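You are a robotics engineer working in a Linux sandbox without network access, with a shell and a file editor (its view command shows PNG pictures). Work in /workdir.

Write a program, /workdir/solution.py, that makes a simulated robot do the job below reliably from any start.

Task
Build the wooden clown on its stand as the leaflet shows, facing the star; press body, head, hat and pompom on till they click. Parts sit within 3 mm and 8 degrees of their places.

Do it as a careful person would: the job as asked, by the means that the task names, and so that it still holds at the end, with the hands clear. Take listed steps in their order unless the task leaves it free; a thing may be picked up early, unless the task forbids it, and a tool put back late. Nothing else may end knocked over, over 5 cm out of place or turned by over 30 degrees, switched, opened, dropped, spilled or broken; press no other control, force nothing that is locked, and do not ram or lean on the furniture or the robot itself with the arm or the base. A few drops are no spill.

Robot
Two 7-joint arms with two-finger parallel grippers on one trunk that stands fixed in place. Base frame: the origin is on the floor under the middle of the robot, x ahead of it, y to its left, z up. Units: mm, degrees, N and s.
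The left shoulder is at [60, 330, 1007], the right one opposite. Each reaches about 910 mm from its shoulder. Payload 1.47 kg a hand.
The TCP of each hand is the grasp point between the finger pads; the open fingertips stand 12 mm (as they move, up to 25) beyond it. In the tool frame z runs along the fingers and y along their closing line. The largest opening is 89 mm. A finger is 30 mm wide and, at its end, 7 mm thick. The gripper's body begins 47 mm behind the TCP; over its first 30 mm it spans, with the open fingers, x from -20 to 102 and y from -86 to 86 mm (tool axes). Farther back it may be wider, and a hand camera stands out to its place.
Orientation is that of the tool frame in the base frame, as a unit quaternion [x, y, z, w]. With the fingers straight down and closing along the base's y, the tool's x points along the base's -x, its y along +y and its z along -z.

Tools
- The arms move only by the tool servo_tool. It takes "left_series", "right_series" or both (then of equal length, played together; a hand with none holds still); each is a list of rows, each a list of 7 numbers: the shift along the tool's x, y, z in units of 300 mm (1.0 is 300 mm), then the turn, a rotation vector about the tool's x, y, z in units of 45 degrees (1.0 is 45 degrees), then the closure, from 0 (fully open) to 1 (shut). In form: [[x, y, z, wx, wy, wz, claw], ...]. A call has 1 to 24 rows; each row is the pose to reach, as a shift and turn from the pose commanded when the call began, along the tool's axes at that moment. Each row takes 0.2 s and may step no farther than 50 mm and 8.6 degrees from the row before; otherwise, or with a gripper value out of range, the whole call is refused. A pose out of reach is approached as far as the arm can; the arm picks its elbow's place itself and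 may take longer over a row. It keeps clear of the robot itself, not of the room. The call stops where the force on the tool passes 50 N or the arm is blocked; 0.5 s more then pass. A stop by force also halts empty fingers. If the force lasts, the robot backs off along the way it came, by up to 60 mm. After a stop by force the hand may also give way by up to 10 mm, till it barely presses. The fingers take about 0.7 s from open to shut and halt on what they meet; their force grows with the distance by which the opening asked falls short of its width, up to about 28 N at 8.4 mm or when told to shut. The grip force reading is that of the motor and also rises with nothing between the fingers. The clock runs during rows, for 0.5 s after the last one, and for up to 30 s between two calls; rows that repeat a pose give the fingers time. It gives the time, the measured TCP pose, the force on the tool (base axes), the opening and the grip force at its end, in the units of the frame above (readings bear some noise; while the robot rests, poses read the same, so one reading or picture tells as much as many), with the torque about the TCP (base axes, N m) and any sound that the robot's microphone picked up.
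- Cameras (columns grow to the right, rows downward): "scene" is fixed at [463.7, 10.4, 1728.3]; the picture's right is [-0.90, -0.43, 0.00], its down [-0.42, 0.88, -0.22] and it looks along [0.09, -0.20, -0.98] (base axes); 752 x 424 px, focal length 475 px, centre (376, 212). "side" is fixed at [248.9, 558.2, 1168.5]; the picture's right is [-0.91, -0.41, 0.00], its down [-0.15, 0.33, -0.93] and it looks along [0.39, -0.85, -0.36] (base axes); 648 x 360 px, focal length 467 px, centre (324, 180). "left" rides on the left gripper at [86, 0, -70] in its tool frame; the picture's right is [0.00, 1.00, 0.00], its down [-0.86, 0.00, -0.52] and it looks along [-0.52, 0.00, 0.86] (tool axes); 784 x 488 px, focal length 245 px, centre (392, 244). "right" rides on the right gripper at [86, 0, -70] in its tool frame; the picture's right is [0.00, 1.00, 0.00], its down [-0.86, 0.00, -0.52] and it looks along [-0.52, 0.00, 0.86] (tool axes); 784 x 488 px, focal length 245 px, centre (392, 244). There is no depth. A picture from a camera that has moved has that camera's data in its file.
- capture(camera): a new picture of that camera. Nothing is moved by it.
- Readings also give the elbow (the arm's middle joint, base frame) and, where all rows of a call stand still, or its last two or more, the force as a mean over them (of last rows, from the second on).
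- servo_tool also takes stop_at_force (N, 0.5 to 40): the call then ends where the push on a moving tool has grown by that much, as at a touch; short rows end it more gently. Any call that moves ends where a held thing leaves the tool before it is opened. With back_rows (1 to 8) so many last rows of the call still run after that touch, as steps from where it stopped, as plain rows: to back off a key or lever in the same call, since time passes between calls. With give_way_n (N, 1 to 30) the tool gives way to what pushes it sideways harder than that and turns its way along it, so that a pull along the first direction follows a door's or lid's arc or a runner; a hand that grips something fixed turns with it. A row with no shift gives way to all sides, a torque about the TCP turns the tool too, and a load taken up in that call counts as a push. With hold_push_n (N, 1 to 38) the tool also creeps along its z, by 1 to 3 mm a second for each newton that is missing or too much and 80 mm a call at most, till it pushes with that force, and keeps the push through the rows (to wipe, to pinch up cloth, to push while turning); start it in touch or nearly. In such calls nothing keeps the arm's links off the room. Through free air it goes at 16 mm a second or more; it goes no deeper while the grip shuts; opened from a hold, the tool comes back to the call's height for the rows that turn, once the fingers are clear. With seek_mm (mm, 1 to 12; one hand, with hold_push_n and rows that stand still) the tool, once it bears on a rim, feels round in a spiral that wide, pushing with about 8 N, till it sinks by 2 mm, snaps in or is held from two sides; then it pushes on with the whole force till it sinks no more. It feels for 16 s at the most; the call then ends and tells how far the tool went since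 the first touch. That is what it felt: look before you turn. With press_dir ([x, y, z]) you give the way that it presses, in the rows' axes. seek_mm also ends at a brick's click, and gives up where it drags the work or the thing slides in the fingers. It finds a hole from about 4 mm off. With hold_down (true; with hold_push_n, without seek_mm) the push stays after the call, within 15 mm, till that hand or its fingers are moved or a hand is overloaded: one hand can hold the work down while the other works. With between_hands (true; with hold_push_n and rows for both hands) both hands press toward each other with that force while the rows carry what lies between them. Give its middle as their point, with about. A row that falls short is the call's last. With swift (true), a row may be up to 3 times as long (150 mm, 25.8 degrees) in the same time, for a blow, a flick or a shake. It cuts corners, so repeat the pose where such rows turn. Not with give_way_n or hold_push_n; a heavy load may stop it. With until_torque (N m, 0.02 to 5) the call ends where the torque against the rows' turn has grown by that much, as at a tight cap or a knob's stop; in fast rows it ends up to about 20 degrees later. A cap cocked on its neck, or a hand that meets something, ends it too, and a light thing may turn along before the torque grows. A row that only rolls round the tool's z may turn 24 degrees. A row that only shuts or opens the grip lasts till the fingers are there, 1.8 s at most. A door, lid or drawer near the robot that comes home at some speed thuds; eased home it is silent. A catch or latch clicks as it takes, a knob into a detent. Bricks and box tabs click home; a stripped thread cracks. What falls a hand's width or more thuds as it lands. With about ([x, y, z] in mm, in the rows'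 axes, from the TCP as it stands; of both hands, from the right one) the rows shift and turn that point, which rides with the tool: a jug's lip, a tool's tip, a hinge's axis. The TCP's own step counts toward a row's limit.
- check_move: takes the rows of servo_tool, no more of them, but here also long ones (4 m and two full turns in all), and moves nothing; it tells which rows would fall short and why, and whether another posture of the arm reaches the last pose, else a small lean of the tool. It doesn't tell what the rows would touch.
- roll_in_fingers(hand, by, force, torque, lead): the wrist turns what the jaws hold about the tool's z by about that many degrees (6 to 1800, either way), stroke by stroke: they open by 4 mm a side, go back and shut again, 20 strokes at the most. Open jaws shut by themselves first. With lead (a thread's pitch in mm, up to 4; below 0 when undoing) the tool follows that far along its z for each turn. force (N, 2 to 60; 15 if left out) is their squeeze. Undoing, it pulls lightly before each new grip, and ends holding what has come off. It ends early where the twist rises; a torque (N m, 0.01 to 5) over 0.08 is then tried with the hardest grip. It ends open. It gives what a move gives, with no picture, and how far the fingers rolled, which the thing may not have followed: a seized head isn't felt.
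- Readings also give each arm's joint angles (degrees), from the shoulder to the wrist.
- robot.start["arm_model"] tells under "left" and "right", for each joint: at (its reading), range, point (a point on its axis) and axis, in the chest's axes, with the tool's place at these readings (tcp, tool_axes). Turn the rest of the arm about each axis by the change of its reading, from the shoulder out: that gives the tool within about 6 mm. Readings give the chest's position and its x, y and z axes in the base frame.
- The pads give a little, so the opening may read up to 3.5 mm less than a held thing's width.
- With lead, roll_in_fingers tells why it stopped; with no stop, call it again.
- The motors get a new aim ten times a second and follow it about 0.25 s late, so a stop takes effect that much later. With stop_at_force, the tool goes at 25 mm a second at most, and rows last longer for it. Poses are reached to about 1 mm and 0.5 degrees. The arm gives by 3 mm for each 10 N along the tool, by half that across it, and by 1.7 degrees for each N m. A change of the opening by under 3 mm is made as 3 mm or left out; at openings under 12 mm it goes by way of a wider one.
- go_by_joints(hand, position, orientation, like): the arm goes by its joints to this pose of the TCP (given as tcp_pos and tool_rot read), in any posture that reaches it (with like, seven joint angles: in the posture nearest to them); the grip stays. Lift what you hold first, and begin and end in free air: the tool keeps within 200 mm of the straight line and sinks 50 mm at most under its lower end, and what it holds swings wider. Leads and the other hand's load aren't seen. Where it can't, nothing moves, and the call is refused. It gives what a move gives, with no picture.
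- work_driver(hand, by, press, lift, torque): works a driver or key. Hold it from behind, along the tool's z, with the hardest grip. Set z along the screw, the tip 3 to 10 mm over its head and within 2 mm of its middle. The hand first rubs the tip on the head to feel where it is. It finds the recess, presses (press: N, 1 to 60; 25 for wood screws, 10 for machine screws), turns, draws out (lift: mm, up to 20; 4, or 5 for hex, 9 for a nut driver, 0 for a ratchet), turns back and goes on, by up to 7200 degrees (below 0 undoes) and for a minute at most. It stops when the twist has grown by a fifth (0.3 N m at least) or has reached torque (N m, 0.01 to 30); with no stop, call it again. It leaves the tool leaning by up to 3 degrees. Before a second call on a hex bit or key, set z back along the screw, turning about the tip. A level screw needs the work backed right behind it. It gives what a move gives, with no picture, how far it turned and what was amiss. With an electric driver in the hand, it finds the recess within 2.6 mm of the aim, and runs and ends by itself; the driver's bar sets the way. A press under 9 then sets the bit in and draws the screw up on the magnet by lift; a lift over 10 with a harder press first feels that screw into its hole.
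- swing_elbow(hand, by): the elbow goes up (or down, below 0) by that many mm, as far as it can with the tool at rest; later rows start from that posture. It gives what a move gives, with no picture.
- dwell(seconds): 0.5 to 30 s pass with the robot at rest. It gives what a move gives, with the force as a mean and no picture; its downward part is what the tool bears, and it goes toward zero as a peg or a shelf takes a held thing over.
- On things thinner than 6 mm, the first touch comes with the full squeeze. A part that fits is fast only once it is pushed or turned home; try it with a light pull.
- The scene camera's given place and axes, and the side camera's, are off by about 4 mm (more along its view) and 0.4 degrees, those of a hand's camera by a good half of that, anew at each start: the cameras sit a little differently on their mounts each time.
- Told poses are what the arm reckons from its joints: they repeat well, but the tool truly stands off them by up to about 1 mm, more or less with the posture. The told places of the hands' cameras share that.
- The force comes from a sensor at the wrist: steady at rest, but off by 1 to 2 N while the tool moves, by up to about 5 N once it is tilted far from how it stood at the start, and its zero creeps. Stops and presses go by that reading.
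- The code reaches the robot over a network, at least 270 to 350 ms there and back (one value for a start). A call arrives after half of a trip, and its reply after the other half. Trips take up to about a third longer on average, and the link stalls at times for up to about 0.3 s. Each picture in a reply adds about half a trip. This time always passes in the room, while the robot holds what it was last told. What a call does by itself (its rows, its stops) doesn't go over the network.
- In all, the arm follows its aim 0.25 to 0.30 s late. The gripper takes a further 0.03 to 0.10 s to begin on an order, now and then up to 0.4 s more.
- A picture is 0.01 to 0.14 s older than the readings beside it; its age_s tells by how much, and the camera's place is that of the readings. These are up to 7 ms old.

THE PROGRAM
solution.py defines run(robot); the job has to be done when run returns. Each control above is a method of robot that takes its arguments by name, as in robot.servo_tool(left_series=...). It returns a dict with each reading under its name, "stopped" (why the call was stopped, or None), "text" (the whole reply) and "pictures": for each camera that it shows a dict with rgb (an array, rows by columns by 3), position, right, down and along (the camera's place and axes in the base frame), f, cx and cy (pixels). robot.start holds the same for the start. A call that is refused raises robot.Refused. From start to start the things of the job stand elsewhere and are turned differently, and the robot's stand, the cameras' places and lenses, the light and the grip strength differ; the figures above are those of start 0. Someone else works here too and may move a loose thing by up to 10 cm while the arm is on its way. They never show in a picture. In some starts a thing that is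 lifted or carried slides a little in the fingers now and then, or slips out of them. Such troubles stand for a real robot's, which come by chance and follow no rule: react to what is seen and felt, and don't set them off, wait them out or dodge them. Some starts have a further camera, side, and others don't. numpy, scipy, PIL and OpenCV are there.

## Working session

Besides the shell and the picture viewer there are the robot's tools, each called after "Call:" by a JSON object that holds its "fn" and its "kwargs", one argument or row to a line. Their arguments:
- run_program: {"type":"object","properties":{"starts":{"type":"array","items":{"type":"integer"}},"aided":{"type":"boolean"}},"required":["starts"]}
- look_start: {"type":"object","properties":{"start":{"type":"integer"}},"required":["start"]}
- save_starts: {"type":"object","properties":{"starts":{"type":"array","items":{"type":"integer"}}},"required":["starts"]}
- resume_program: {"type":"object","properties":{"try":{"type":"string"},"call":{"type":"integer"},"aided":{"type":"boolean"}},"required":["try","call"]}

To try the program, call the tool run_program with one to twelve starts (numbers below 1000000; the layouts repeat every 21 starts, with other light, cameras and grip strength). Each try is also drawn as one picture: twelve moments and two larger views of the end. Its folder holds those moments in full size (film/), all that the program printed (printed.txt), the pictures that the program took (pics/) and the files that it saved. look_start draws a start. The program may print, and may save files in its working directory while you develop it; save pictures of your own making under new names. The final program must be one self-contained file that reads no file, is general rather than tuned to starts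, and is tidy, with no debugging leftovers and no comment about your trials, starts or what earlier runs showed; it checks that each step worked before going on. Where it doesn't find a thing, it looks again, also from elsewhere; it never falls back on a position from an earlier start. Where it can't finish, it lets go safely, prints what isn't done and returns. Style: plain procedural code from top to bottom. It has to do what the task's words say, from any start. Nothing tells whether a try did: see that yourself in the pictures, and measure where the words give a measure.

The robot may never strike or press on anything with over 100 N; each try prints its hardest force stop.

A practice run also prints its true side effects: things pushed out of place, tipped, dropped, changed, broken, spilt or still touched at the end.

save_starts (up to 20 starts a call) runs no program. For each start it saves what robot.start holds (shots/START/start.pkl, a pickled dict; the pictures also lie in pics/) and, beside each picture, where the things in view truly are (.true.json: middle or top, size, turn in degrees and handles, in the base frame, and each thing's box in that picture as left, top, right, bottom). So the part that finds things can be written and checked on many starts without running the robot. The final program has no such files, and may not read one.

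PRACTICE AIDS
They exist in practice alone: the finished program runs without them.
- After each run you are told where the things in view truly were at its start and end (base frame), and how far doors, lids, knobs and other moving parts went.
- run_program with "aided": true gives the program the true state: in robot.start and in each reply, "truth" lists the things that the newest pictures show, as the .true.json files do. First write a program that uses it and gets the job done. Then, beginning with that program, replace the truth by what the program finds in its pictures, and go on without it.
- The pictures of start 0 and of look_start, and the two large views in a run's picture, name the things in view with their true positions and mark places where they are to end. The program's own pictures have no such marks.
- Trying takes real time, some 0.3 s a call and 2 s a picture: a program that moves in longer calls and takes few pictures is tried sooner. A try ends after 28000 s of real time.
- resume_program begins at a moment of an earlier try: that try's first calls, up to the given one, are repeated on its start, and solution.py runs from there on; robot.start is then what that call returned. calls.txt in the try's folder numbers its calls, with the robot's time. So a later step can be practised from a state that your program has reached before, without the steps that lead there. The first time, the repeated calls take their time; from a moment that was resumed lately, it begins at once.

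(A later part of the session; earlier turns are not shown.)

```bash
cd /workdir; cat src/h_job.py
```

```text
# ---------------------------------------------------------------- the job

ACTIONS = {'pick': pick, 'pass': pass_over, 'set down': set_down, 'mount': mount, 'shove': shove}


def free_seats(kind):
    taken = [thing['seat'][0, 3] for thing in placed_things() if thing['kind'] == kind]
    return [seat for seat in seats_of(kind) if seat[0, 3] not in taken]


def unfinished(kind):
    """The parts of a kind that are still to be worked on, the most pressing first."""
    parts = [thing for thing in THINGS if thing['kind'] == kind
             and ('seat' not in thing or thing['fault'] and thing.get('corrections', 0) + thing.get('searches', 0) < 5)]
    return sorted(parts, key=lambda part: (not holder_of(part), 'seat' not in part, part.get('setbacks', 0) // 3,
                                           not part.get('fallen'), not part.get('lost')))


def needs_a_look(part):
    doubtful = part['kind'] in MARKED or part.get('fallen') or part['score'] < SURE[part['kind']]
    return doubtful and not part.get('looked') and not holder_of(part)


def carry_out(part, moves):
    for move in moves:
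        DEV['tag'] = part['kind'] + ' ' + move['action']; log('==', DEV['tag'], move['hand'], 'tilt %.0f' % angle_between((move.get('place', np.eye(4)) @ move.get('grip', move.get('tool')))[:3, 2], -UP), 'width', move.get('width'))  # DEV
        ACTIONS[move['action']](part, move)
    for arm in ARMS.values():
        arm['barred'] = []


def set_aside(part):
    """Takes a part of a later step out of the way, if it lies where the growing clown would hem it in."""
    empty_hands()
    stand = the('stand')
    if stand.get('lost') or part.get('lost') or length((centre_of(part) - centre_of(stand))[:2]) > 150:
        return
    moves = plan_aside(part)
    if moves and needs_a_look(part):
        inspect(part)
        return set_aside(part)
    carry_out(part, moves)


def move_balloon(part):
    """Plants the balloon in another hole of its rack, if that lets a hand get at a part; tells whether it does."""
    balloon, step = the('balloon'), STEPS['balloon']
    former, costs = balloon['pose'], {}
    if (balloon is part or balloon.get('lost') or 'seat' in balloon or balloon.get('moves', 0) > 2 or former[2, 2] < 0.9
            or length(centre_of(balloon) - centre_of(part)) > 220 or the('rack').get('lost')):
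        return False
    for along in RACK_HOLES:
        balloon['pose'] = the('rack')['pose'] @ frame((along, 0, 2.4))
        if length(balloon['pose'][:3, 3] - former[:3, 3]) > 30:
            costs[along] = pick_cost(part) + pick_cost(balloon)
    balloon['pose'] = former
    if not np.isfinite(min(costs.values())):
        return False
    log('move balloon', costs)  # DEV
    STEPS['balloon'] = dict(seats=((min(costs, key=costs.get), 0, 2.4, 0),), entry=13.6, carrier='rack')
    try:
        work(['balloon'])
    finally:
        STEPS['balloon'] = step
        balloon.pop('seat', None)
        balloon.update(moves=balloon.get('moves', 0) + 1, corrections=0, misses=0, tries=0)
        part['misses'] = 0
    return True


def check_clown():
    """Looks the clown over for parts that have been turned or knocked off since they were placed."""
    DEV['tag'] = 'check'  # DEV
    middle = 97 if 'seat' in the('body') else 40
    for kinds, height, slopes in ((('pompom',), 180, (65, 65)),
                                  (('shoe', 'arm', 'head', 'balloon'), middle, (70, 70, 45))):
        parts = [part for part in placed_things() if part['kind'] in kinds]
        pictures = views_of(the('stand')['pose'][:3, 3] + height * UP, slopes, parts) if parts else []
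        for part in parts if pictures else []:
            part['corrections'] = 1
            judge_seat(part, pictures)


def advance(part):
    """Does the next thing that a part needs."""
    for thing in THINGS:
        if thing.get('lost') and (thing['pose'] is not None or thing is part or thing['kind'] == 'stand'):
            return find_again(thing)
    if ROOM.pop('jostled', False):
        return check_clown()
    if 'seat' in part:
        return put_right(part)
    empty_hands(but=part)
    if needs_a_look(part):
        return inspect(part)
    hand = holder_of(part)
    failures = part.get('setbacks', 0) - ARMS[hand]['since'] if hand else 0
    seats = [place_of(part['kind'], seat) for seat in free_seats(part['kind'])]
    moves = plan_moves(part, seats, failures > 2) if (failures < 6 if hand else part.get('misses', 0) < 4) else []
    if not moves and hand:
        return put_away(hand)
    if not moves and not part.get('looked'):
        return inspect(part)
    if not moves:
        moves = plan_shove(part, obstacles_besides(part))
        if not (moves and moves[0]['frees'] and part.get('shoves', 0) < 2) and move_balloon(part):
            return
    if not moves:
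        raise Setback('no hand gets at the %s' % part['kind'])
    carry_out(part, moves)


def attempt(action, *arguments):
    """Does something and tells whether it worked.  What went wrong is printed."""
    try:
        action(*arguments)
    except (Setback, LINK['robot'].Refused, LookupError, ValueError) as setback:
        log('SETBACK', setback)  # DEV
        DEV['setbacks'] = DEV.get('setbacks', 0) + 1  # DEV
        if not isinstance(setback, Setback): import traceback; log('EXCEPTION', traceback.format_exc())  # DEV
        print(setback)
        return False
    return True


def insist(action, *arguments):
    """Attempts something till it works, three times at most; tells whether it did."""
    return any(attempt(action, *arguments) for _ in range(3))


def work(kinds):
    """Works on the earliest part of some steps that needs it; tells whether they all come to sit as they should."""
    while True:
        due = [part for kind in kinds for part in unfinished(kind)]
        if not due:
            return True
        if DEV.get('setbacks', 0) > 26 or LINK['time'] > 4200: return False  # DEV
        due[0]['tries'] = due[0].get('tries', 0) + 1
        if due[0]['tries'] > 40 or any(thing.get('lost') and thing.get('searches', 0) > 2 for thing in THINGS):
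            return False
        if not attempt(advance, due[0]):
            due[0]['setbacks'] = due[0].get('setbacks', 0) + 1


def build():
    """Follows the leaflet step by step, and then checks the clown till nothing more has to be mended."""
    kinds = list(STEPS)
    for done in range(1, len(kinds) + 1):
        for part in [thing for thing in THINGS if thing['kind'] in kinds[done:-1]]:
            attempt(set_aside, part)
        if not work(kinds[:done]):
            return
    for _ in range(3):
        insist(check_clown)
        corrections = sum(part.get('corrections', 0) for part in THINGS)
        if not work(kinds) or corrections == sum(part.get('corrections', 0) for part in THINGS):
            return


def run(robot):
    LINK['robot'] = robot
    build_models()
    build_colour_table()
    load_arms(robot.start)
    if insist(survey, robot.start):
        attempt(build)
    for hand in HANDS:
        insist(put_away, hand)
        insist(park, hand)
    left = [thing for thing in THINGS if thing['kind'] in STEPS and ('seat' not in thing or thing['fault'])]
    for part in left:
        print('not done: the %s %s' % (part['kind'], part['fault'] if 'seat' in part else 'is not mounted'))
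    print('the clown is built' if THINGS and not left else 'the clown is not finished')
```

```bash
cd /workdir; sed -n 1,380p src/g_hands.py
```

```text
# ---------------------------------------------------------------- keeping track of things

STAND_LEEWAY = (np.eye(3), (2, 2, 0.3), (0.05, 0.05, 2))
CARRIER_LEEWAY = (np.eye(3), (1.5, 1.5, 1), (0.7, 0.7, 2))
PLACED_LEEWAY = (np.eye(3), (1, 1, 1.5), (2, 2, 8))
TOP_LEEWAY = (np.eye(3), (2, 2, 1), (4, 4, 3))
TOP = ('head', 'hair', 'hat', 'pompom')                         # these lean together on the neck
MARKED = (*SPINS, 'pompom')                                     # only small marks show how these lie
PLAIN = ('stand', 'shoe', 'body', 'head', 'arm', 'balloon')     # these show a sharp outline from all sides


def the(kind):
    return next(thing for thing in THINGS if thing['kind'] == kind)


def placed_things():
    return [thing for thing in THINGS if 'seat' in thing]


def is_missing(thing):
    """Whether the last fit showed that a thing is not where it was thought to be."""
    least = 0.55 if thing['kind'] == 'stand' else 0.42 if thing['kind'] in PLAIN else 0.3
    return thing['shown'] >= 25 and thing['support'] < least


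def misfit(kind, pose, place):
    """How far a part is off a place: sideways, upward, tilted, and turned about the upright."""
    off = invert(place) @ pose
    if kind in TWO_SIDED and off[2, 2] < 0:
        off = off @ flip(kind)
    return length(off[:2, 3]), off[2, 3], angle_between(off[:3, 2], UP), 0.0 if kind in ROUND else heading(off[:3, 0])


def aligned(kind, place, pose):
    """A place, turned as a round part already is."""
    if kind not in ROUND:
        return place
    place = place @ flip(kind) if kind in TWO_SIDED and pose[2, 2] < 0 else place
    return place @ frame(rotation=turn('Z', to_vector(place[:3, :3].T @ pose[:3, :3])[2]))


def place_of(kind, seat):
    """Where a seat is now: on what carries it, and turned as the stand has it."""
    carrier = the(STEPS[kind]['carrier'])
    if carrier['kind'] in SLABS:
        return carrier['pose'] @ seat
    return frame((carrier['pose'] @ invert(carrier['seat']) @ seat)[:3, 3], (the('stand')['pose'] @ seat)[:3, :3])


def views_of(spot, slopes, things=()):
    """Close pictures of a spot from several sides, each at its own angle from straight down."""
    pictures = []
    for hand in sorted(HANDS, key=lambda hand: length(spot - ARMS[hand]['pivots'][0])):
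        if ARMS[hand]['load'] is None and len(pictures) < len(slopes):
            park(OTHER[hand])
            for i, slope in list(enumerate(slopes))[len(pictures):]:
                azimuth = heading(spot - ARMS[hand]['pivots'][0]) + (-45, 45, 0)[i % 3]
                try:
                    pictures.append(watch(hand, spot, aim(azimuth, slope)[:, 2], things, pictures))
                except NoWay:
                    break
    return pictures


def check_presence(thing, picture):
    """Fits a thing to a new picture, if it is about where it was; else it counts as lost."""
    former = dict(thing)
    axes, shifts, turns = leeway_at_rest(thing)
    leeway = (axes, np.minimum(shifts, (4, 4, 0.4)), np.minimum(turns, (1.5, 1.5, 6)))
    fit([picture], [thing], [leeway], known_things(thing), anchor=picture['hand'])
    moved = length(centre_of(thing) - centre_of(former))
    log('still there?', thing['kind'], 'support %.2f of %d moved' % (thing['support'], thing['shown']), centre_of(thing) - centre_of(former), to_vector(thing['pose'][:3, :3] @ former['pose'][:3, :3].T), truth_error(thing))  # DEV
    if is_missing(thing) or moved > 8:
        thing.update(pose=former['pose'], lost='seat' not in thing, looked=False)
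        raise Setback('the %s is not where it was' % thing['kind'])
    if thing['kind'] == 'stand':
        move_stand(former['pose'])


def move_stand(former, but=()):
    """Carries the placed parts along with the stand."""
    for thing in placed_things():
        if all(thing is not other for other in but):
            thing['pose'] = the('stand')['pose'] @ invert(former) @ thing['pose']


def inspect(part):
    """Looks closely at how a loose part lies."""
    kind = part['kind']
    slopes = (62, 62, 62) if kind == 'shoe' else (55, 55, 10)[:2 + (kind in MARKED)]
    pictures = views_of(centre_of(part), slopes, [part])
    part['looked'] = True
    if pictures:
        around = known_things(part)
        rival = look_for(pictures, kind, around, centre_of(part), 25, anywhere=True)
        best = refine(pictures, dict(part), around)
        if rival and rival['score'] > best['score'] + 0.05 * (kind not in LYING):
            best = rival
        if kind in LYING:
            best = best_spin(pictures, best, around, MODELS[kind]['rests'])
        if kind == 'pompom':
            best['pose'] = set_on_table(kind, np.eye(3), centre_of(best), anywhere=True)
            turn_to_tufts(pictures, refine(pictures, best, around), around, 0.5 if part.get('fallen') else 1.0)
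            refine(pictures, best, around)
        best = settle(pictures, best, around)
        part.update(pose=best['pose'], score=best['score'], lost=best['score'] < SURE[kind] - 0.3)
        log('inspected', kind, 'score %.2f' % best['score'], truth_error(part))  # DEV


def search(thing, pictures, near, reach):
    """Looks for a lost thing in some pictures, and closer at a doubtful find; tells whether it is found."""
    kind, former = thing['kind'], thing['pose']
    around = [other for other in known_things(thing) if kind != 'stand' or 'seat' not in other]
    finds = []
    for anywhere in (False, True)[:1 + (kind != 'stand')]:
        finds += filter(None, [look_for(pictures, kind, around, near, reach, anywhere, 10)])
        if finds and finds[0]['score'] > SURE[kind] and not thing.get('fallen'):
            break
    finds.sort(key=lambda find: -find['score'] - 0.05 * (find['pose'][2, 2] > 0.999))
    for i, find in enumerate(finds):
        fresh = i == 0 or length(centre_of(find) - centre_of(finds[0])) > 25
        if SURE[kind] - 0.55 < find['score'] < SURE[kind] and kind != 'stand' and fresh:
            THINGS.append(find)
            try:
                inspect(find)
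            finally:
                THINGS.pop()
        if fresh and find['score'] > SURE[kind] - (0.3 if kind == 'stand' else 0.2):
            log('found again', kind, centre_of(find), 'score %.2f' % find['score'], truth_error(find))  # DEV
            thing.update(pose=find['pose'], score=find['score'], lost=False, looked=find.get('looked', False))
            if 'seat' in thing and misfit(kind, thing['pose'], place_of(kind, thing['seat']))[0] > 4:
                del thing['seat']
            if kind == 'stand' and former is not None:
                move_stand(former)
            return True
    return False


def find_again(thing):
    """Looks for a lost thing: near where it was, keeping above wherever it may be now, then all over the table."""
    clutter = ROOM['clutter']
    try:
        if thing['pose'] is not None:
            spot = centre_of(thing) * [1, 1, 0] + (ROOM['top'] + 10) * UP
            tall = points_of([thing] + placed_things() * (thing['kind'] == 'stand'))[:, 2].max()
            lid = spot + np.mgrid[-130:131:13, -130:131:13, 0:1].reshape(3, -1).T
            lid[:, 2] = tall = ROOM['top'] + 45 if thing.get('fallen') else tall
            for arm in ARMS.values():
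                lid = lid[distance_to(hand_pieces(arm['opening']), apply(invert(arm['pose']), lid)) > 30]
            ROOM['clutter'] = np.r_[clutter, lid[length(lid[:, :2] - spot[:2]) < 135]]
            pictures = views_of(spot * [1, 1, 0] + (tall + 30) * UP, (25, 25, 10))
            ROOM['clutter'] = clutter
            if search(thing, pictures, spot, 190):
                return
        empty_hands()
        if not search(thing, sweep(25), np.zeros(3), np.inf):
            thing.update(lost='seat' not in thing, searches=thing.get('searches', 0) + 1)
            raise Setback('the %s is nowhere to be seen' % thing['kind'])
    finally:
        if not thing['lost']:
            clutter = clutter[distance_to(MODELS[thing['kind']]['core'], apply(invert(thing['pose']), clutter)) > 12]
        ROOM['clutter'] = clutter


def hold_leeway(hand, slide=1.0, twist=1.0):
    """How far a held part may be off, in units of a snug hold.  It slides down the pads, along the first axis."""
    across = ARMS[hand]['pose'][:3, 1]
    down = unit(across * across[2] - UP + 0.01 * ARMS[hand]['pose'][:3, 2])
    return (np.stack([down, across, np.cross(down, across)], 1), (1.1 * slide, 0.5, 0.7 + 0.4 * twist),
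            (0.5 + 0.7 * twist, 1.2 * twist, 0.5 + 0.7 * twist))


def slid_pose(hand, pictures):
    """Of the poses to which a held part may have slid, the one that best agrees with the pictures."""
    arm, count = ARMS[hand], 400
    grips, pads = arm['grip'][None], frame((fingertip(arm['opening']) - 6) * UP)
    for scale in (1, 0.6, 0.3, 0.15):
        steps = RNG.normal(0, scale, (count, 6)) * (4, 0.3, 4, 4, 18, 4)
        grips = pads @ frame(steps[:, :3], from_vector(steps[:, 3:])) @ invert(pads) @ np.resize(grips, (count, 4, 4))
        grips = grips[np.argsort(-likeness(pictures, arm['load']['kind'], arm['pose'] @ grips))[:10]]
    return arm['pose'] @ grips[0]


def measure_hold(hand, pictures, steady=False):
    """Finds how a part sits in a hand, and tells whether it has slid much.

    Only a clear slide counts in a single picture, or if the hold is steady: just seen from all sides.
    """
    arm = ARMS[hand]
    part, around = arm['load'], known_things(arm['load'])
    kind, settled = part['kind'], arm['pose'] @ arm['settled']
    best = snug = dict(part, pose=settled, steady=steady)
    refine(pictures, snug, around, (4, 3, 2, 2), hand, hold_leeway(hand))
    margin = (0.03 if kind in PLAIN else 0.08) * (1 + (len(pictures) == 1)) + 0.08 * steady
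    rivals = [(shifted(settled, 4 * hold_leeway(hand)[0][:, 0]), 1), (part['pose'], 6)]
    if kind == 'pompom':
        turned = dict(snug)
        if turn_to_tufts(pictures, turned, around, 0.8):
            best, rivals = refine(pictures, turned, around, (4, 3, 2, 2), hand, hold_leeway(hand, 2, 6)), []
    elif snug['support'] < 0.7:
        rivals.append((slid_pose(hand, pictures), 6))
    for pose, twist in rivals:
        rival = dict(part, pose=pose, steady=steady)
        refine(pictures, rival, around, (8, 6, 4, 3, 2), hand, hold_leeway(hand, 3, twist))
        log('  rival score %.2f support %.2f against %.2f %.2f' % (rival['score'], rival['support'], best['score'], best['support']), truth_error(rival))  # DEV
        if rival['support'] > max(best['support'] + margin, 0.5) and rival['score'] > best['score']:
            best = rival
    tilt, spin = misfit(kind, best['pose'], part['pose'])[2:]
    slid = length(centre_of(best) - centre_of(part)) > 4 or max(tilt, abs(spin)) > 11
    change = invert(arm['pose']) @ best['pose'] @ invert(arm['grip'])  # DEV
    log('hold', kind, len(pictures), 'support %.2f of %d score %.2f' % (best['support'], best['shown'], best['score']), 'shift', (centre_of(best) - centre_of(part)) @ arm['pose'][:3, :3], 'turn', to_vector(change[:3, :3]), truth_error(best), 'LOOSE' * (best is not snug), 'SLID' * int(slid), 'marked %.2f' % best.get('marked', 0) if kind in SPINS else '')  # DEV
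    if is_missing(best):
        carry_loads(take_readings(LINK['robot'].dwell(seconds=1.5)))
        if abs(arm['opening'] - arm['width']) > 4 or len(pictures) > 1 and best['support'] < 0.2:
            put_away(hand)
            raise Setback('the %s is not seen in the %s hand' % (kind, hand))
    elif best is not snug or len(pictures) > 1:
        arm['grip'], part['pose'] = invert(arm['pose']) @ best['pose'], best['pose']
        if best is not snug or len(pictures) > 2:
            arm['settled'] = arm['grip']
        return slid
    return False


def check_hold(hand, pictures, steady=False):
    if measure_hold(hand, pictures, steady):
        raise Setback('the %s has slid in the fingers' % ARMS[hand]['load']['kind'])


def measure_seat(part, seat, pictures, hand, steady=False):
    """Fits a part with the stand and with what carries it; gives its seat in the base frame, as a hand reckons.

    Stand and carrier are given little leeway if they are steady: just seen from all sides.
    """
    stand, carrier = the('stand'), the(STEPS[part['kind']]['carrier'])
    things = [part, stand] + [carrier] * (carrier is not stand)
    leeways = [hold_leeway(hand) if holder_of(part) else PLACED_LEEWAY]
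    for axes, *sizes in (STAND_LEEWAY, CARRIER_LEEWAY):
        leeways.append((axes, *np.multiply(sizes, 0.15 if steady else 1)))
    formers = [thing['pose'] for thing in things]
    fit(pictures, things, leeways[:len(things)], known_things(*things), (6, 4, 3, 2, 2), hand)
    log('  fitted', ' '.join('%s %.2f/%d %s' % (t['kind'], t['support'], t['shown'], truth_error(t)) for t in things), 'spread', part.get('spread', np.zeros(6)).round(1))  # DEV
    if is_missing(carrier):
        if stand['support'] < 0.6:
            for thing, pose in zip(things, formers):
                thing['pose'] = pose
            stand['lost'] = True
            raise Setback('the stand is not where it was')
        things.pop()['pose'] = formers[2]
    move_stand(formers[1], things)
    if holder_of(part):
        ARMS[hand]['grip'] = invert(ARMS[hand]['pose']) @ part['pose']
    return place_of(part['kind'], seat)


def joined(name, kinds, pivot):
    """Some things as one, the way the leaflet has them, with the stand's frame as its own."""
    seats = {kind: the(kind).get('seat', frame()) for kind in kinds}
    pieces = [solid(piece['colours'], apply(seats[kind], piece['corners']), piece['weight'], piece['rough'])
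              for kind in kinds for piece in MODELS[kind]['pieces']]
    MODELS[name] = dict(pieces=pieces, middle=pivot)
    return dict(kind=name, pose=the('stand')['pose'])


def measure_lean(pictures):
    """Fits the head with all that it carries, as it leans on the neck; tells how far the pompom stands off for that."""
    base, top = joined('base', ('stand', 'body'), 0 * UP), joined('top', TOP, 128 * UP)
    around = [thing for thing in known_things() if thing['kind'] not in ('stand', 'body', *TOP)]
    fit(pictures, [base, top], [STAND_LEEWAY, TOP_LEEWAY], around, (10, 6, 4, 3, 2, 2), pictures[0]['hand'])
    log('  lean', apply(invert(base['pose']) @ top['pose'], 204 * UP[None])[0], 'supports %.2f/%d %.2f/%d' % (base['support'], base['shown'], top['support'], top['shown']), 'TRUE', true_seat(the('pompom')))  # DEV
    if min(base['support'], top['support']) < 0.4:
        return 0.0
    former, the('stand')['pose'] = the('stand')['pose'], base['pose']
    move_stand(former)
    for kind in TOP:
        the(kind)['pose'] = top['pose'] @ the(kind)['seat']
    return length(apply(invert(base['pose']) @ top['pose'], 204 * UP[None])[0, :2])


def hanging_pose(kind, place, pictures):
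    """Of the poses in which a part may hang on its peg, the one that best agrees with the pictures."""
    count, entry = 500, STEPS[kind]['entry']
    steps = np.c_[RNG.uniform(0, entry, count), RNG.normal(0, 3, (count, 2)), RNG.uniform(-180, 180, count)]
    steps[::2, 0] = 0
    for scale in (1, 0.4, 0):
        poses = place @ frame(np.clip(steps[:, :1], 0, entry + 2) * UP, turn('XYZ', *steps[:, 1:].T))
        order = np.argsort(-likeness(pictures, kind, poses))
        steps = steps[order[np.arange(count) % 10]] + RNG.normal(0, scale, (count, 4)) * (3, 3, 3, 8)
    return poses[order[0]]


def tip_is_bare(place, pictures):
    """Whether the pictures from above show the tip of the hat at the place where the pompom should cover it."""
    points, shares = apply(place, np.mgrid[-1:2:2, -1:2:2, 1:6:2].reshape(3, -1).T), []
    for picture in pictures:
        index, seen = index_at(picture, points)
        seen &= picture['pose'][2, 3] > place[2, 3]
        shares += list(MODELS['colours'][index[seen]][:, MAIN_COLOURS['hat']].sum(1))
    return sum(shares) > 0.35 * len(shares)


def judge_seat(part, pictures):
    """Notes as a placed part's fault what the pictures show to be wrong with it; more lenient after each correction."""
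    kind, hand, around = part['kind'], pictures[0]['hand'], known_things(part)
    lean = measure_lean(pictures) if kind == 'pompom' and all('seat' in the(each) for each in TOP) else 0
    part['pose'] = place_of(kind, part['seat'])
    place = measure_seat(part, part['seat'], pictures, hand)
    if part['support'] < 0.75:
        rival = dict(kind=kind, pose=hanging_pose(kind, place, pictures))
        refine(pictures, rival, around, (4, 3, 2, 2), hand, (np.eye(3), (1, 1, 2), (4, 4, 8)))
        log('  hanging support %.2f against %.2f' % (rival['support'], part['support']), truth_error(rival))  # DEV
        if rival['support'] > max(part['support'] + 0.1, 0.5):
            part.update(pose=rival['pose'], support=rival['support'])
    if kind == 'head' and spin_to_marks(pictures, part, around):
        refine(pictures, part, around, (4, 3, 2, 2), hand, PLACED_LEEWAY)
    side, height, tilt, spin = misfit(kind, part['pose'], place)
    leniency = min(part.get('corrections', 0), 3)
    if (tip_is_bare(place, pictures) if kind == 'pompom' else is_missing(part)) or side > 4 or tilt > 25:
        part['fault'] = 'is off its peg'
    elif abs(spin) > 3.5 + (0.5 if kind == 'arm' else 1.0) * leniency:
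        part['fault'] = 'sits askew'
    elif kind == 'head' and part['marked'] < 0.25 and not leniency:
        part['fault'] = 'is not checked'
    elif kind in CLICKING and not part['clicked']:
        part['fault'] = 'has not clicked'
    elif height > (2.8 if kind in ('arm', 'balloon') else 2.1) + 0.3 * leniency:
        part['fault'] = 'sits askew'
    elif lean > 1.7 + 0.3 * leniency:
        part['fault'] = 'leans'
    else:
        part['fault'] = None
    log('SEAT', kind, 'side %.1f height %.1f tilt %.1f spin %.1f' % (side, height, tilt, spin), part['fault'], 'TRUE', true_seat(part))  # DEV
    return place


# ---------------------------------------------------------------- handling

def go_to(hand, pose, posture):
    joints, reached = inverse(hand, pose, posture, 14)
    if not reached[0]:
        raise Setback('the %s arm does not reach' % hand)
    travel(hand, joints[0])


def feel_to(hand, goal, force=6.0, stride=5.0):
    """Moves the tool straight to a pose, or till it touches, and leaves no push; tells how far it stays short."""
    arm = ARMS[hand]
    free = arm['force']
    for _ in range(4):
        before = arm['pose'][:3, 3]
        stopped = glide(hand, [goal], stride, stop_at_force=force)['stopped']
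        short = (goal - arm['pose'])[:3, 3]
        if not stopped or length(arm['pose'][:3, 3] - before) < 1.5:
            break
    if not stopped and length(short) > 1.2 and (free - arm['force']) @ unit(short) > 1.5:
        glide(hand, [shifted(arm['pose'], -0.8 * short)])
    return length(short)


def press(hand):
    """Pushes straight down, harder and harder, until a click is heard or the hand slides; then eases off."""
    arm, clicks = ARMS[hand], LINK['clicks']
    start, free, asked = arm['pose'][:3, 3], arm['force'], np.zeros(3)
    for _ in range(24):
        step = -2.2 * UP + 0.3 * (arm['force'] - free) * [1, 1, 0]
        if glide(hand, [shifted(arm['pose'], step)], rest=1)['stopped']:
            return
        asked += step
        if LINK['clicks'] > clicks or start[2] - arm['pose'][2, 3] > 5.5 or (arm['force'] - free)[2] > 43:
            break
    log('pressed', 'F', arm['force'] - free, 'moved', arm['pose'][:3, 3] - start, 'asked', asked, 'CLICK' * (LINK['clicks'] > clicks))  # DEV
    glide(hand, [shifted(arm['pose'], 0.92 * (arm['pose'][:3, 3] - start - asked))], 6)


def roomy_opening(tool, width, obstacles):
    """The widest useful opening that leaves the fingers as much room as a narrow one."""
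    openings = [min(width + extra, FULL_OPENING) for extra in (PLAY, 14, 22)]
    gaps = [min(hand_gap(np.array([tool, backed(tool, 20)]), opening, obstacles, 5).min(),
                room_gap(apply(tool, hand_points(opening))).min() + 3) for opening in openings]
    return [opening for opening, gap in zip(openings, gaps) if gap >= min(gaps[0], 4)][-1]
```

```bash
cd /workdir; sed -n 380,730p src/g_hands.py
```

```text
    return [opening for opening, gap in zip(openings, gaps) if gap >= min(gaps[0], 4)][-1]


def reach_for(part, move):
    """Brings the open hand before a part and looks; gives the tool's pose for the grip."""
    hand, former = move['hand'], move['place']
    tool, part['pose'] = former @ move['grip'], former
    park(OTHER[hand])
    go_to_open(hand, tool, move['posture'], roomy_opening(tool, move['width'], obstacles_besides(part)))
    check_presence(part, snapshot(hand))
    change = part['pose'] @ invert(former)
    pads = backed(tool, 5 - fingertip(move['width']))[:3, 3]
    swing = turn('Z', 0 if part['kind'] in ROUND else to_vector(change[:3, :3])[2])
    return frame(apply(change, pads[None])[0] * [1, 1, 0] + pads * UP, swing) @ shifted(tool, -pads)


def go_to_open(hand, tool, posture, opening):
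    """Brings a hand with some opening to where it comes in from; it travels with the narrower opening."""
    if opening < ARMS[hand]['opening']:
        get_clear(hand)
        set_opening(hand, opening)
    go_to(hand, backed(tool, BACK_OFF), posture)
    if opening > ARMS[hand]['opening'] + 1:
        set_opening(hand, opening)


def come_in(hand, tool):
    """Comes in along the fingers; tells whether they got there."""
    glide(hand, [backed(tool, BACK_OFF - 12)])
    short = feel_to(hand, tool)
    if 1.0 < short < 4:
        glide(hand, [shifted(ARMS[hand]['pose'], UP)])
    return short < 4


def take_hold(hand, part, tool, width):
    arm = ARMS[hand]
    start = arm['pose']
    if come_in(hand, tool):
        set_opening(hand, 0)
        log('gripped', part['kind'], 'opening', arm['opening'], 'of', width)  # DEV
        if max(EMPTY, width - 14) < arm['opening'] < width + 5:
            across = arm['pose'][:3, 1]
            part['pose'] = shifted(part['pose'], across * (across @ (arm['pose'] - tool)[:3, 3]))
            grip = invert(arm['pose']) @ part['pose']
            arm.update(load=part, grip=grip, settled=grip, width=width, since=part.get('setbacks', 0))
            return
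        set_opening(hand, max(width, arm['opening']) + PLAY)
    glide(hand, [start])
    part.update(misses=part.get('misses', 0) + 1, looked=False, fallen=True)
    raise Setback('the %s hand got no hold of the %s' % (hand, part['kind']))


def let_go(hand):
    """Opens the fingers a little and backs off along them."""
    arm = ARMS[hand]
    arm['load'] = None
    set_opening(hand, max(arm['width'], arm['opening']) + PLAY)
    glide(hand, [backed(arm['pose'], BACK_OFF)], 10)


def put_away(hand, count=400):
    """Lays what a hand holds onto a free spot of the table, as low as it can lie while it is in the fingers."""
    arm = ARMS[hand]
    part = arm['load']
    if part is None:
        return
    park(OTHER[hand])
    feel_to(hand, shifted(arm['pose'], LIFT * UP), 8, 8)
    kind, spots = part['kind'], free_spots(part, 4) or [arm['pose'][:3, 3]]
    axes = aim(RNG.uniform(-90, 90, count), RNG.uniform(0, 55, count), RNG.uniform(0, 360, count))
    tools = set_on_table(kind, axes @ arm['grip'][:3, :3], np.resize(spots, (count, 3))) @ invert(arm['grip'])
    corners = np.concatenate([piece['corners'] for piece in hand_pieces(arm['width'])])
    tools = shifted(tools, np.maximum(0, ROOM['top'] + 4 - apply(tools, corners)[..., 2].min(1))[:, None] * UP)
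    costs, postures = rate(hand, tools, np.full(count, arm['width']), obstacles_besides(part), LIFT)
    costs += centre_of(dict(part, pose=tools @ arm['grip']))[:, 2] / 2
    goal = shifted(arm['pose'], (ROOM['top'] + 20 - arm['pose'][2, 3]) * UP)
    for i in np.argsort(costs)[:min(6, np.isfinite(costs).sum())]:
        try:
            go_to(hand, shifted(tools[i], LIFT * UP), postures[i])
        except NoWay:
            continue
        goal = shifted(tools[i], -2 * UP)
        break
    feel_to(hand, goal, 3)
    let_go(hand)
    part.update(lost=True, fallen=True, misses=0)


def empty_hands(but=None):
    for hand in HANDS:
        if ARMS[hand]['load'] is not but:
            put_away(hand)


def shove(part, move):
    """Pushes a part along with the shut fingers, or drags it along under their tips."""
    hand, way = move['hand'], unit(move['stroke'])
    arm = ARMS[hand]
    park(OTHER[hand])
    go_to_open(hand, move['tool'], move['posture'], 0)
    check_presence(part, snapshot(hand))
    arrived = come_in(hand, move['tool'])
    if arrived and move['on_top']:
        feel_to(hand, shifted(arm['pose'], -7 * UP), 3, 2)
        glide(hand, [arm['pose']] * 3 + [shifted(arm['pose'], move['stroke'])], 4, hold_push_n=7,
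              press_dir=(-arm['pose'][2, :3]).tolist())
    elif arrived:
        feel_to(hand, shifted(arm['pose'], move['stroke']))
    pushed = (arm['pose'] - move['tool'])[:3, 3] @ way
    clear = shifted(arm['pose'], 6 * UP if move['on_top'] else -3 * way)
    glide(hand, [clear, backed(clear, BACK_OFF)], 10)
    part.update(pose=shifted(part['pose'], max(0, pushed - 8) * way), lost=True, fallen=True, misses=0,
                shoves=part.get('shoves', 0) + 1)


def pick(part, move):
    hand, way = move['hand'], UP
    arm = ARMS[hand]
    take_hold(hand, part, reach_for(part, move), move['width'])
    if part['kind'] == 'balloon' and part['pose'][2, 2] > 0.9:      # its stick jams as it leans in the hole
        pivot, lean = apply(part['pose'], 7 * UP[None])[0], to_vector(swing_between(part['pose'][:3, 2], UP))
        feel_to(hand, frame(pivot, from_vector(min(4, length(lean)) * unit(lean))) @ shifted(arm['pose'], -pivot))
        way = part['pose'][:3, 2]
    if feel_to(hand, shifted(arm['pose'], LIFT * way), 12, 8) > LIFT - 15:
        let_go(hand)
        part.update(misses=part.get('misses', 0) + 1, looked=False, fallen=True)
        raise Setback('the %s is stuck' % part['kind'])
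    check_hold(hand, [snapshot(hand)])


def set_down(part, move):
    hand = move['hand']
    arm = ARMS[hand]
    park(OTHER[hand])
    go_to(hand, shifted(move['place'] @ invert(arm['grip']), LIFT * UP), move['posture'])
    check_hold(hand, [snapshot(hand)])
    tool = move['place'] @ invert(arm['grip'])
    tool = shifted(tool, max(0, 1 - room_gap(apply(tool, hand_points(arm['opening']))).min()) * UP)
    glide(hand, [shifted(tool, 15 * UP)])
    feel_to(hand, shifted(tool, -UP), 4, 3)
    let_go(hand)
    doubtful = abs(move['place'][2, 2]) < 0.999 or part['kind'] == 'pompom'
    part.update(pose=move['place'], looked=False, fallen=doubtful, misses=0)
    check_presence(part, snapshot(hand))


def meeting_postures(part, move):
    """The postures in which both hands can hold a part at once, low over a free stretch of table."""
    taker, giver = move['hand'], OTHER[move['hand']]
    grips = {giver: invert(ARMS[giver]['grip']), taker: move['grip']}
    widths = {giver: ARMS[giver]['width'], taker: move['width']}
    across = unit(grips['right'][:3, 2] - grips['left'][:3, 2])
    count, obstacles = 1500, obstacles_besides(part)
    axes = (from_vector(RNG.normal(0, 22, (count, 3)) * [1, 0, 1]) @ turn('Y', RNG.uniform(0, 360, count))
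            @ Rotation.align_vectors([0, 1, 0], across)[0].as_matrix())
    spots = RNG.uniform((ROOM['front'] + 50, -300, 60), (700, 150, 230), (count, 3)) + ROOM['top'] * UP
    places = frame(spots - axes @ MODELS[part['kind']]['middle'], axes)
    flat = obstacles[thin_out(obstacles * [1, 1, 0], 12), :2]
    costs = ((spots[:, 2] - ROOM['top']) / 50 + np.maximum(0, 600 - spots[:, 0]) / 40
             + np.maximum(0, 60 - length(spots[:, None, :2] - flat).min(1)) / 30)
    live, postures = np.arange(count), {hand: np.zeros((count, 7)) for hand in HANDS}
    for hand in HANDS:
        tools = places[live] @ grips[hand]
        cost, postures[hand][live] = rate(hand, tools, np.full(len(live), widths[hand]), obstacles, 0, alone=True)
        costs[live] += cost + np.where(hand_gap(tools, widths[hand], obstacles, 30) > 25, 0, np.inf)
        live = live[np.isfinite(costs[live])]
    if len(live):
        live = live[arm_gaps('right', postures['right'][live], obstacles, postures['left'][live]) > 15]
    if not len(live):
        raise Setback('the hands find no place to meet')
    best = live[costs[live].argmin()]
    log('meeting', spots[best], 'cost %.1f' % costs[best], len(live), 'tools', [(places[best] @ grips[h])[:3, 2] for h in HANDS])  # DEV
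    return {hand: postures[hand][best] for hand in HANDS}


def pass_over(part, move):
    taker, giver = move['hand'], OTHER[move['hand']]
    postures = meeting_postures(part, move)
    park(taker)
    travel(giver, postures[giver])
    fingers = hand_points(ARMS[giver]['width'] + PLAY)
    tool = part['pose'] @ move['grip']
    go_to_open(taker, tool, postures[taker], roomy_opening(tool, move['width'], apply(ARMS[giver]['pose'], fingers)))
    pictures = [snapshot(hand) for hand in HANDS]
    check_hold(giver, pictures)
    tool = part['pose'] @ move['grip']
    if hand_gap(tool[None], ARMS[taker]['opening'], apply(ARMS[giver]['pose'], fingers))[0] < 0:
        raise Setback('the fingers are in the way of each other')
    seen = refine(pictures, dict(part), known_things(part), (3, 2, 2), taker, (np.eye(3), (3, 3, 3), (1, 1, 1)))
    ARMS[giver]['load'], part['pose'] = None, seen['pose']
    try:
        take_hold(taker, part, seen['pose'] @ move['grip'], move['width'])
    except Setback:
        ARMS[giver]['load'] = part
        raise
    let_go(giver)
    check_hold(taker, [snapshot(hand) for hand in HANDS])


def side_views(hand, part, spot, coming):
    """Pictures of a held part and the peg at a spot, taken from two sides by the free hand."""
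    pictures, carrier = [], the(STEPS[part['kind']]['carrier'])
    for side in (-35, 35):
        ideal = aim(heading(spot - ARMS[hand]['pivots'][0]) + side, 70)[:, 2]
        try:
            pictures.append(watch(hand, spot + 5 * UP, ideal, [part, carrier], pictures, coming))
        except NoWay:
            break
    return pictures


def line_up(hand, part, seat, pictures):
    """Brings a held part just over its peg, looking again after each correction; gives the tool's pose at the seat."""
    arm, kind = ARMS[hand], part['kind']
    sides = len(pictures)
    for look in range(4):
        pictures, steady = pictures + [snapshot(hand)], look > 0 and sides > 1
        check_hold(hand, pictures, steady)
        tool = aligned(kind, measure_seat(part, seat, pictures, hand, steady), part['pose']) @ invert(arm['grip'])
        above = shifted(tool, (STEPS[kind]['entry'] + 4) * UP)
        shift, swing = (above - arm['pose'])[:3, 3], length(to_vector(above[:3, :3] @ arm['pose'][:3, :3].T))
        log('  line up: shift', shift, 'swing %.1f' % swing)  # DEV
        glide(hand, [shifted(above, 4 * UP)] * int(length(shift[:2]) > 2 or swing > 5) + [above], 10)
        if length((arm['pose'] - above)[:2, 3]) > 0.3:
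            glide(hand, [above])
        if length(shift) < 2 and swing < 4:
            break
        pictures = [snapshot(OTHER[hand])] if sides else []
    return tool


def find_entry(hand, kind, tool, drop):
    """Feels whether a held part enters; the balloon's blunt stick taps round its hole.  Gives the tool's pose."""
    entry = STEPS[kind]['entry']
    for tap in range(10 if kind == 'balloon' else 1):
        probe = shifted(tool, 0.55 * np.sqrt(tap) * turn('Z', 137.5 * tap)[:, 0])
        if tap:
            glide(hand, [shifted(ARMS[hand]['pose'], 3 * UP), shifted(probe, (entry + 3) * UP)])
        if feel_to(hand, shifted(probe, max(drop, entry - 7) * UP), 4, 1.5) < 4.5:
            log('  entered at tap', tap)  # DEV
            feel_to(hand, shifted(probe, drop * UP), 6, 4)
            break
    return probe


def lower_onto(hand, part, seat, tool, drop, steady):
    """Slides a held part down its peg, to a height of drop over its seat, and makes sure that it is on."""
    arm, kind = ARMS[hand], part['kind']
    entry, clicks = STEPS[kind]['entry'], LINK['clicks']
    stray = RNG.normal(0, min(0.4 * part.get('peg misses', 0), 1), 3) * [1, 1, 0]
    tool = find_entry(hand, kind, shifted(tool, stray), drop)
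    for _ in range(3):
        pictures = [snapshot(each) for each in HANDS]
        measure_hold(hand, pictures)
        place = measure_seat(part, seat, pictures, hand, steady)
        side, height, tilt, spin = misfit(kind, part['pose'], place)
        log('descended', kind, 'side %.1f height %.1f of %.0f tilt %.1f spin %.1f' % (side, height, drop, tilt, spin), 'hand', (arm['pose'] - tool)[:3, 3], 'F', arm['force'])  # DEV
        if LINK['clicks'] == clicks and (side > 3.5 or height > entry - 2.5 or tilt > 25):
            break
        middle, upright = centre_of(part) if kind in ROUND else part['pose'][:3, 3], aligned(kind, place, part['pose'])
        swing = upright[:3, :3] @ part['pose'][:3, :3].T if tilt > 4 else turn('Z', -spin)
        goal = frame(middle, swing) @ shifted(arm['pose'], -middle)
        if tilt > 4 or abs(spin) > 1.5:
            feel_to(hand, goal)
        down = height < drop + 3 + 1.5 * (kind in CLICKING) or LINK['clicks'] > clicks
        if down or feel_to(hand, shifted(goal, (drop - height) * UP), 8, 3) < 2:
            return
    else:
        if kind != 'shoe' or height < 25:
            return
    glide(hand, [shifted(arm['pose'], (tool[2, 3] + entry + HOVER - arm['pose'][2, 3]) * UP)], 6)
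    part.update({'peg misses': part.get('peg misses', 0) + 1, 'fallen': True})
    ROOM['jostled'] = part['peg misses'] % 2 == 0
    raise Setback('the %s missed its peg' % kind)


def mount(part, move):
    hand, stand, kind = move['hand'], the('stand'), part['kind']
    arm, entry, clicks = ARMS[hand], STEPS[kind]['entry'], LINK['clicks']
    seat = min(free_seats(kind), key=lambda seat: misfit(kind, move['place'], place_of(kind, seat))[0])
    drop = max(0, misfit(kind, move['place'], place_of(kind, seat))[1])
    tool = move['place'] @ invert(arm['grip'])
    coming = inverse(hand, np.array([tool, backed(tool, BACK_OFF)]), move['posture'], 14)[0]
    park(OTHER[hand])
    try:
        go_to(hand, shifted(tool, (entry - drop + HOVER) * UP), move['posture'])
        check_presence(stand, snapshot(hand))
        pictures = side_views(OTHER[hand], part, place_of(kind, seat)[:3, 3] + entry * UP, coming)
        lower_onto(hand, part, seat, line_up(hand, part, seat, pictures), drop, len(pictures) > 1)
        if DEV.get('peg press'): clicks += 1  # DEV
        if kind in CLICKING and LINK['clicks'] == clicks:
            press(hand)
        let_go(hand)
    finally:
        side, height = misfit(kind, part['pose'], place_of(kind, seat))[:2]
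        if not holder_of(part) and side < 8 and height < entry + HOVER + 5:       # let go, or slipped out over its peg
            part.update(seat=seat, pose=place_of(kind, seat), clicked=LINK['clicks'] > clicks, lost=False,
                        fault='is not checked')
    judge_seat(part, [snapshot(hand), snapshot(OTHER[hand])])


def straighten(part, place):
    """Takes a placed part again, and turns it and pushes it to where it belongs."""
    kind = part['kind']
    move = plan_touch(part, *grips_for(part), aligned(kind, place, part['pose']))
    hand, clicks, tool = move['hand'], LINK['clicks'], reach_for(part, move)
    arm, reckoned = ARMS[hand], shifted(place, (part['pose'] - move['place'])[:3, 3] * [1, 1, 0])
    take_hold(hand, part, tool, move['width'])
    goal, height = aligned(kind, reckoned, part['pose']) @ invert(arm['grip']), misfit(kind, part['pose'], place)[1]
    feel_to(hand, shifted(goal, height * UP), 8, 2)
    for _ in range(5 if kind == 'hat' else 1):
        feel_to(hand, shifted(goal, min(height, 0) * UP), 8, 2)
        if length((goal - arm['pose'])[:2, 3]) < 0.45:
            break
    if kind in CLICKING and not part['clicked'] and LINK['clicks'] == clicks:
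        press(hand)
    let_go(hand)
    part.update(pose=place, clicked=part['clicked'] or LINK['clicks'] > clicks)


def press_home(part, place):
    """Presses on the top of a placed part with the fingertips, which hold its peg between them."""
    move = plan_touch(part, *pressing_grips(part['kind']), part['pose'])
    hand, clicks = move['hand'], LINK['clicks']
    ARMS[hand]['width'] = move['width']
    if come_in(hand, reach_for(part, move)):
        set_opening(hand, 0)
        press(hand)
    let_go(hand)
    part.update(pose=place, clicked=LINK['clicks'] > clicks, misses=part.get('misses', 0) + 1)


def put_right(part):
    """Takes a closer look at a placed part that seems faulty, and mends what this shows."""
    slopes = (68, 55, 20) if part['kind'] != 'pompom' else (60, 45, 20)
    pictures = views_of(centre_of(part), slopes[:2 + (part['kind'] in MARKED)], [part])
    place = judge_seat(part, pictures) if pictures else part['pose']
    if part['fault']:
        part['corrections'] = part.get('corrections', 0) + 1
    if part['fault'] in ('has not clicked', 'sits askew', 'leans'):
        empty_hands()
    if part['fault'] == 'is off its peg' and part['corrections'] > 2 * part['clicked']:
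        part.update(lost=True, fallen=True)
    elif part['fault'] == 'has not clicked':
        press_home(part, place)
    elif part['fault'] == 'sits askew':
        straighten(part, place)
    elif part['fault'] == 'leans':
        straighten(the('hat'), the('stand')['pose'] @ the('hat')['seat'])
```

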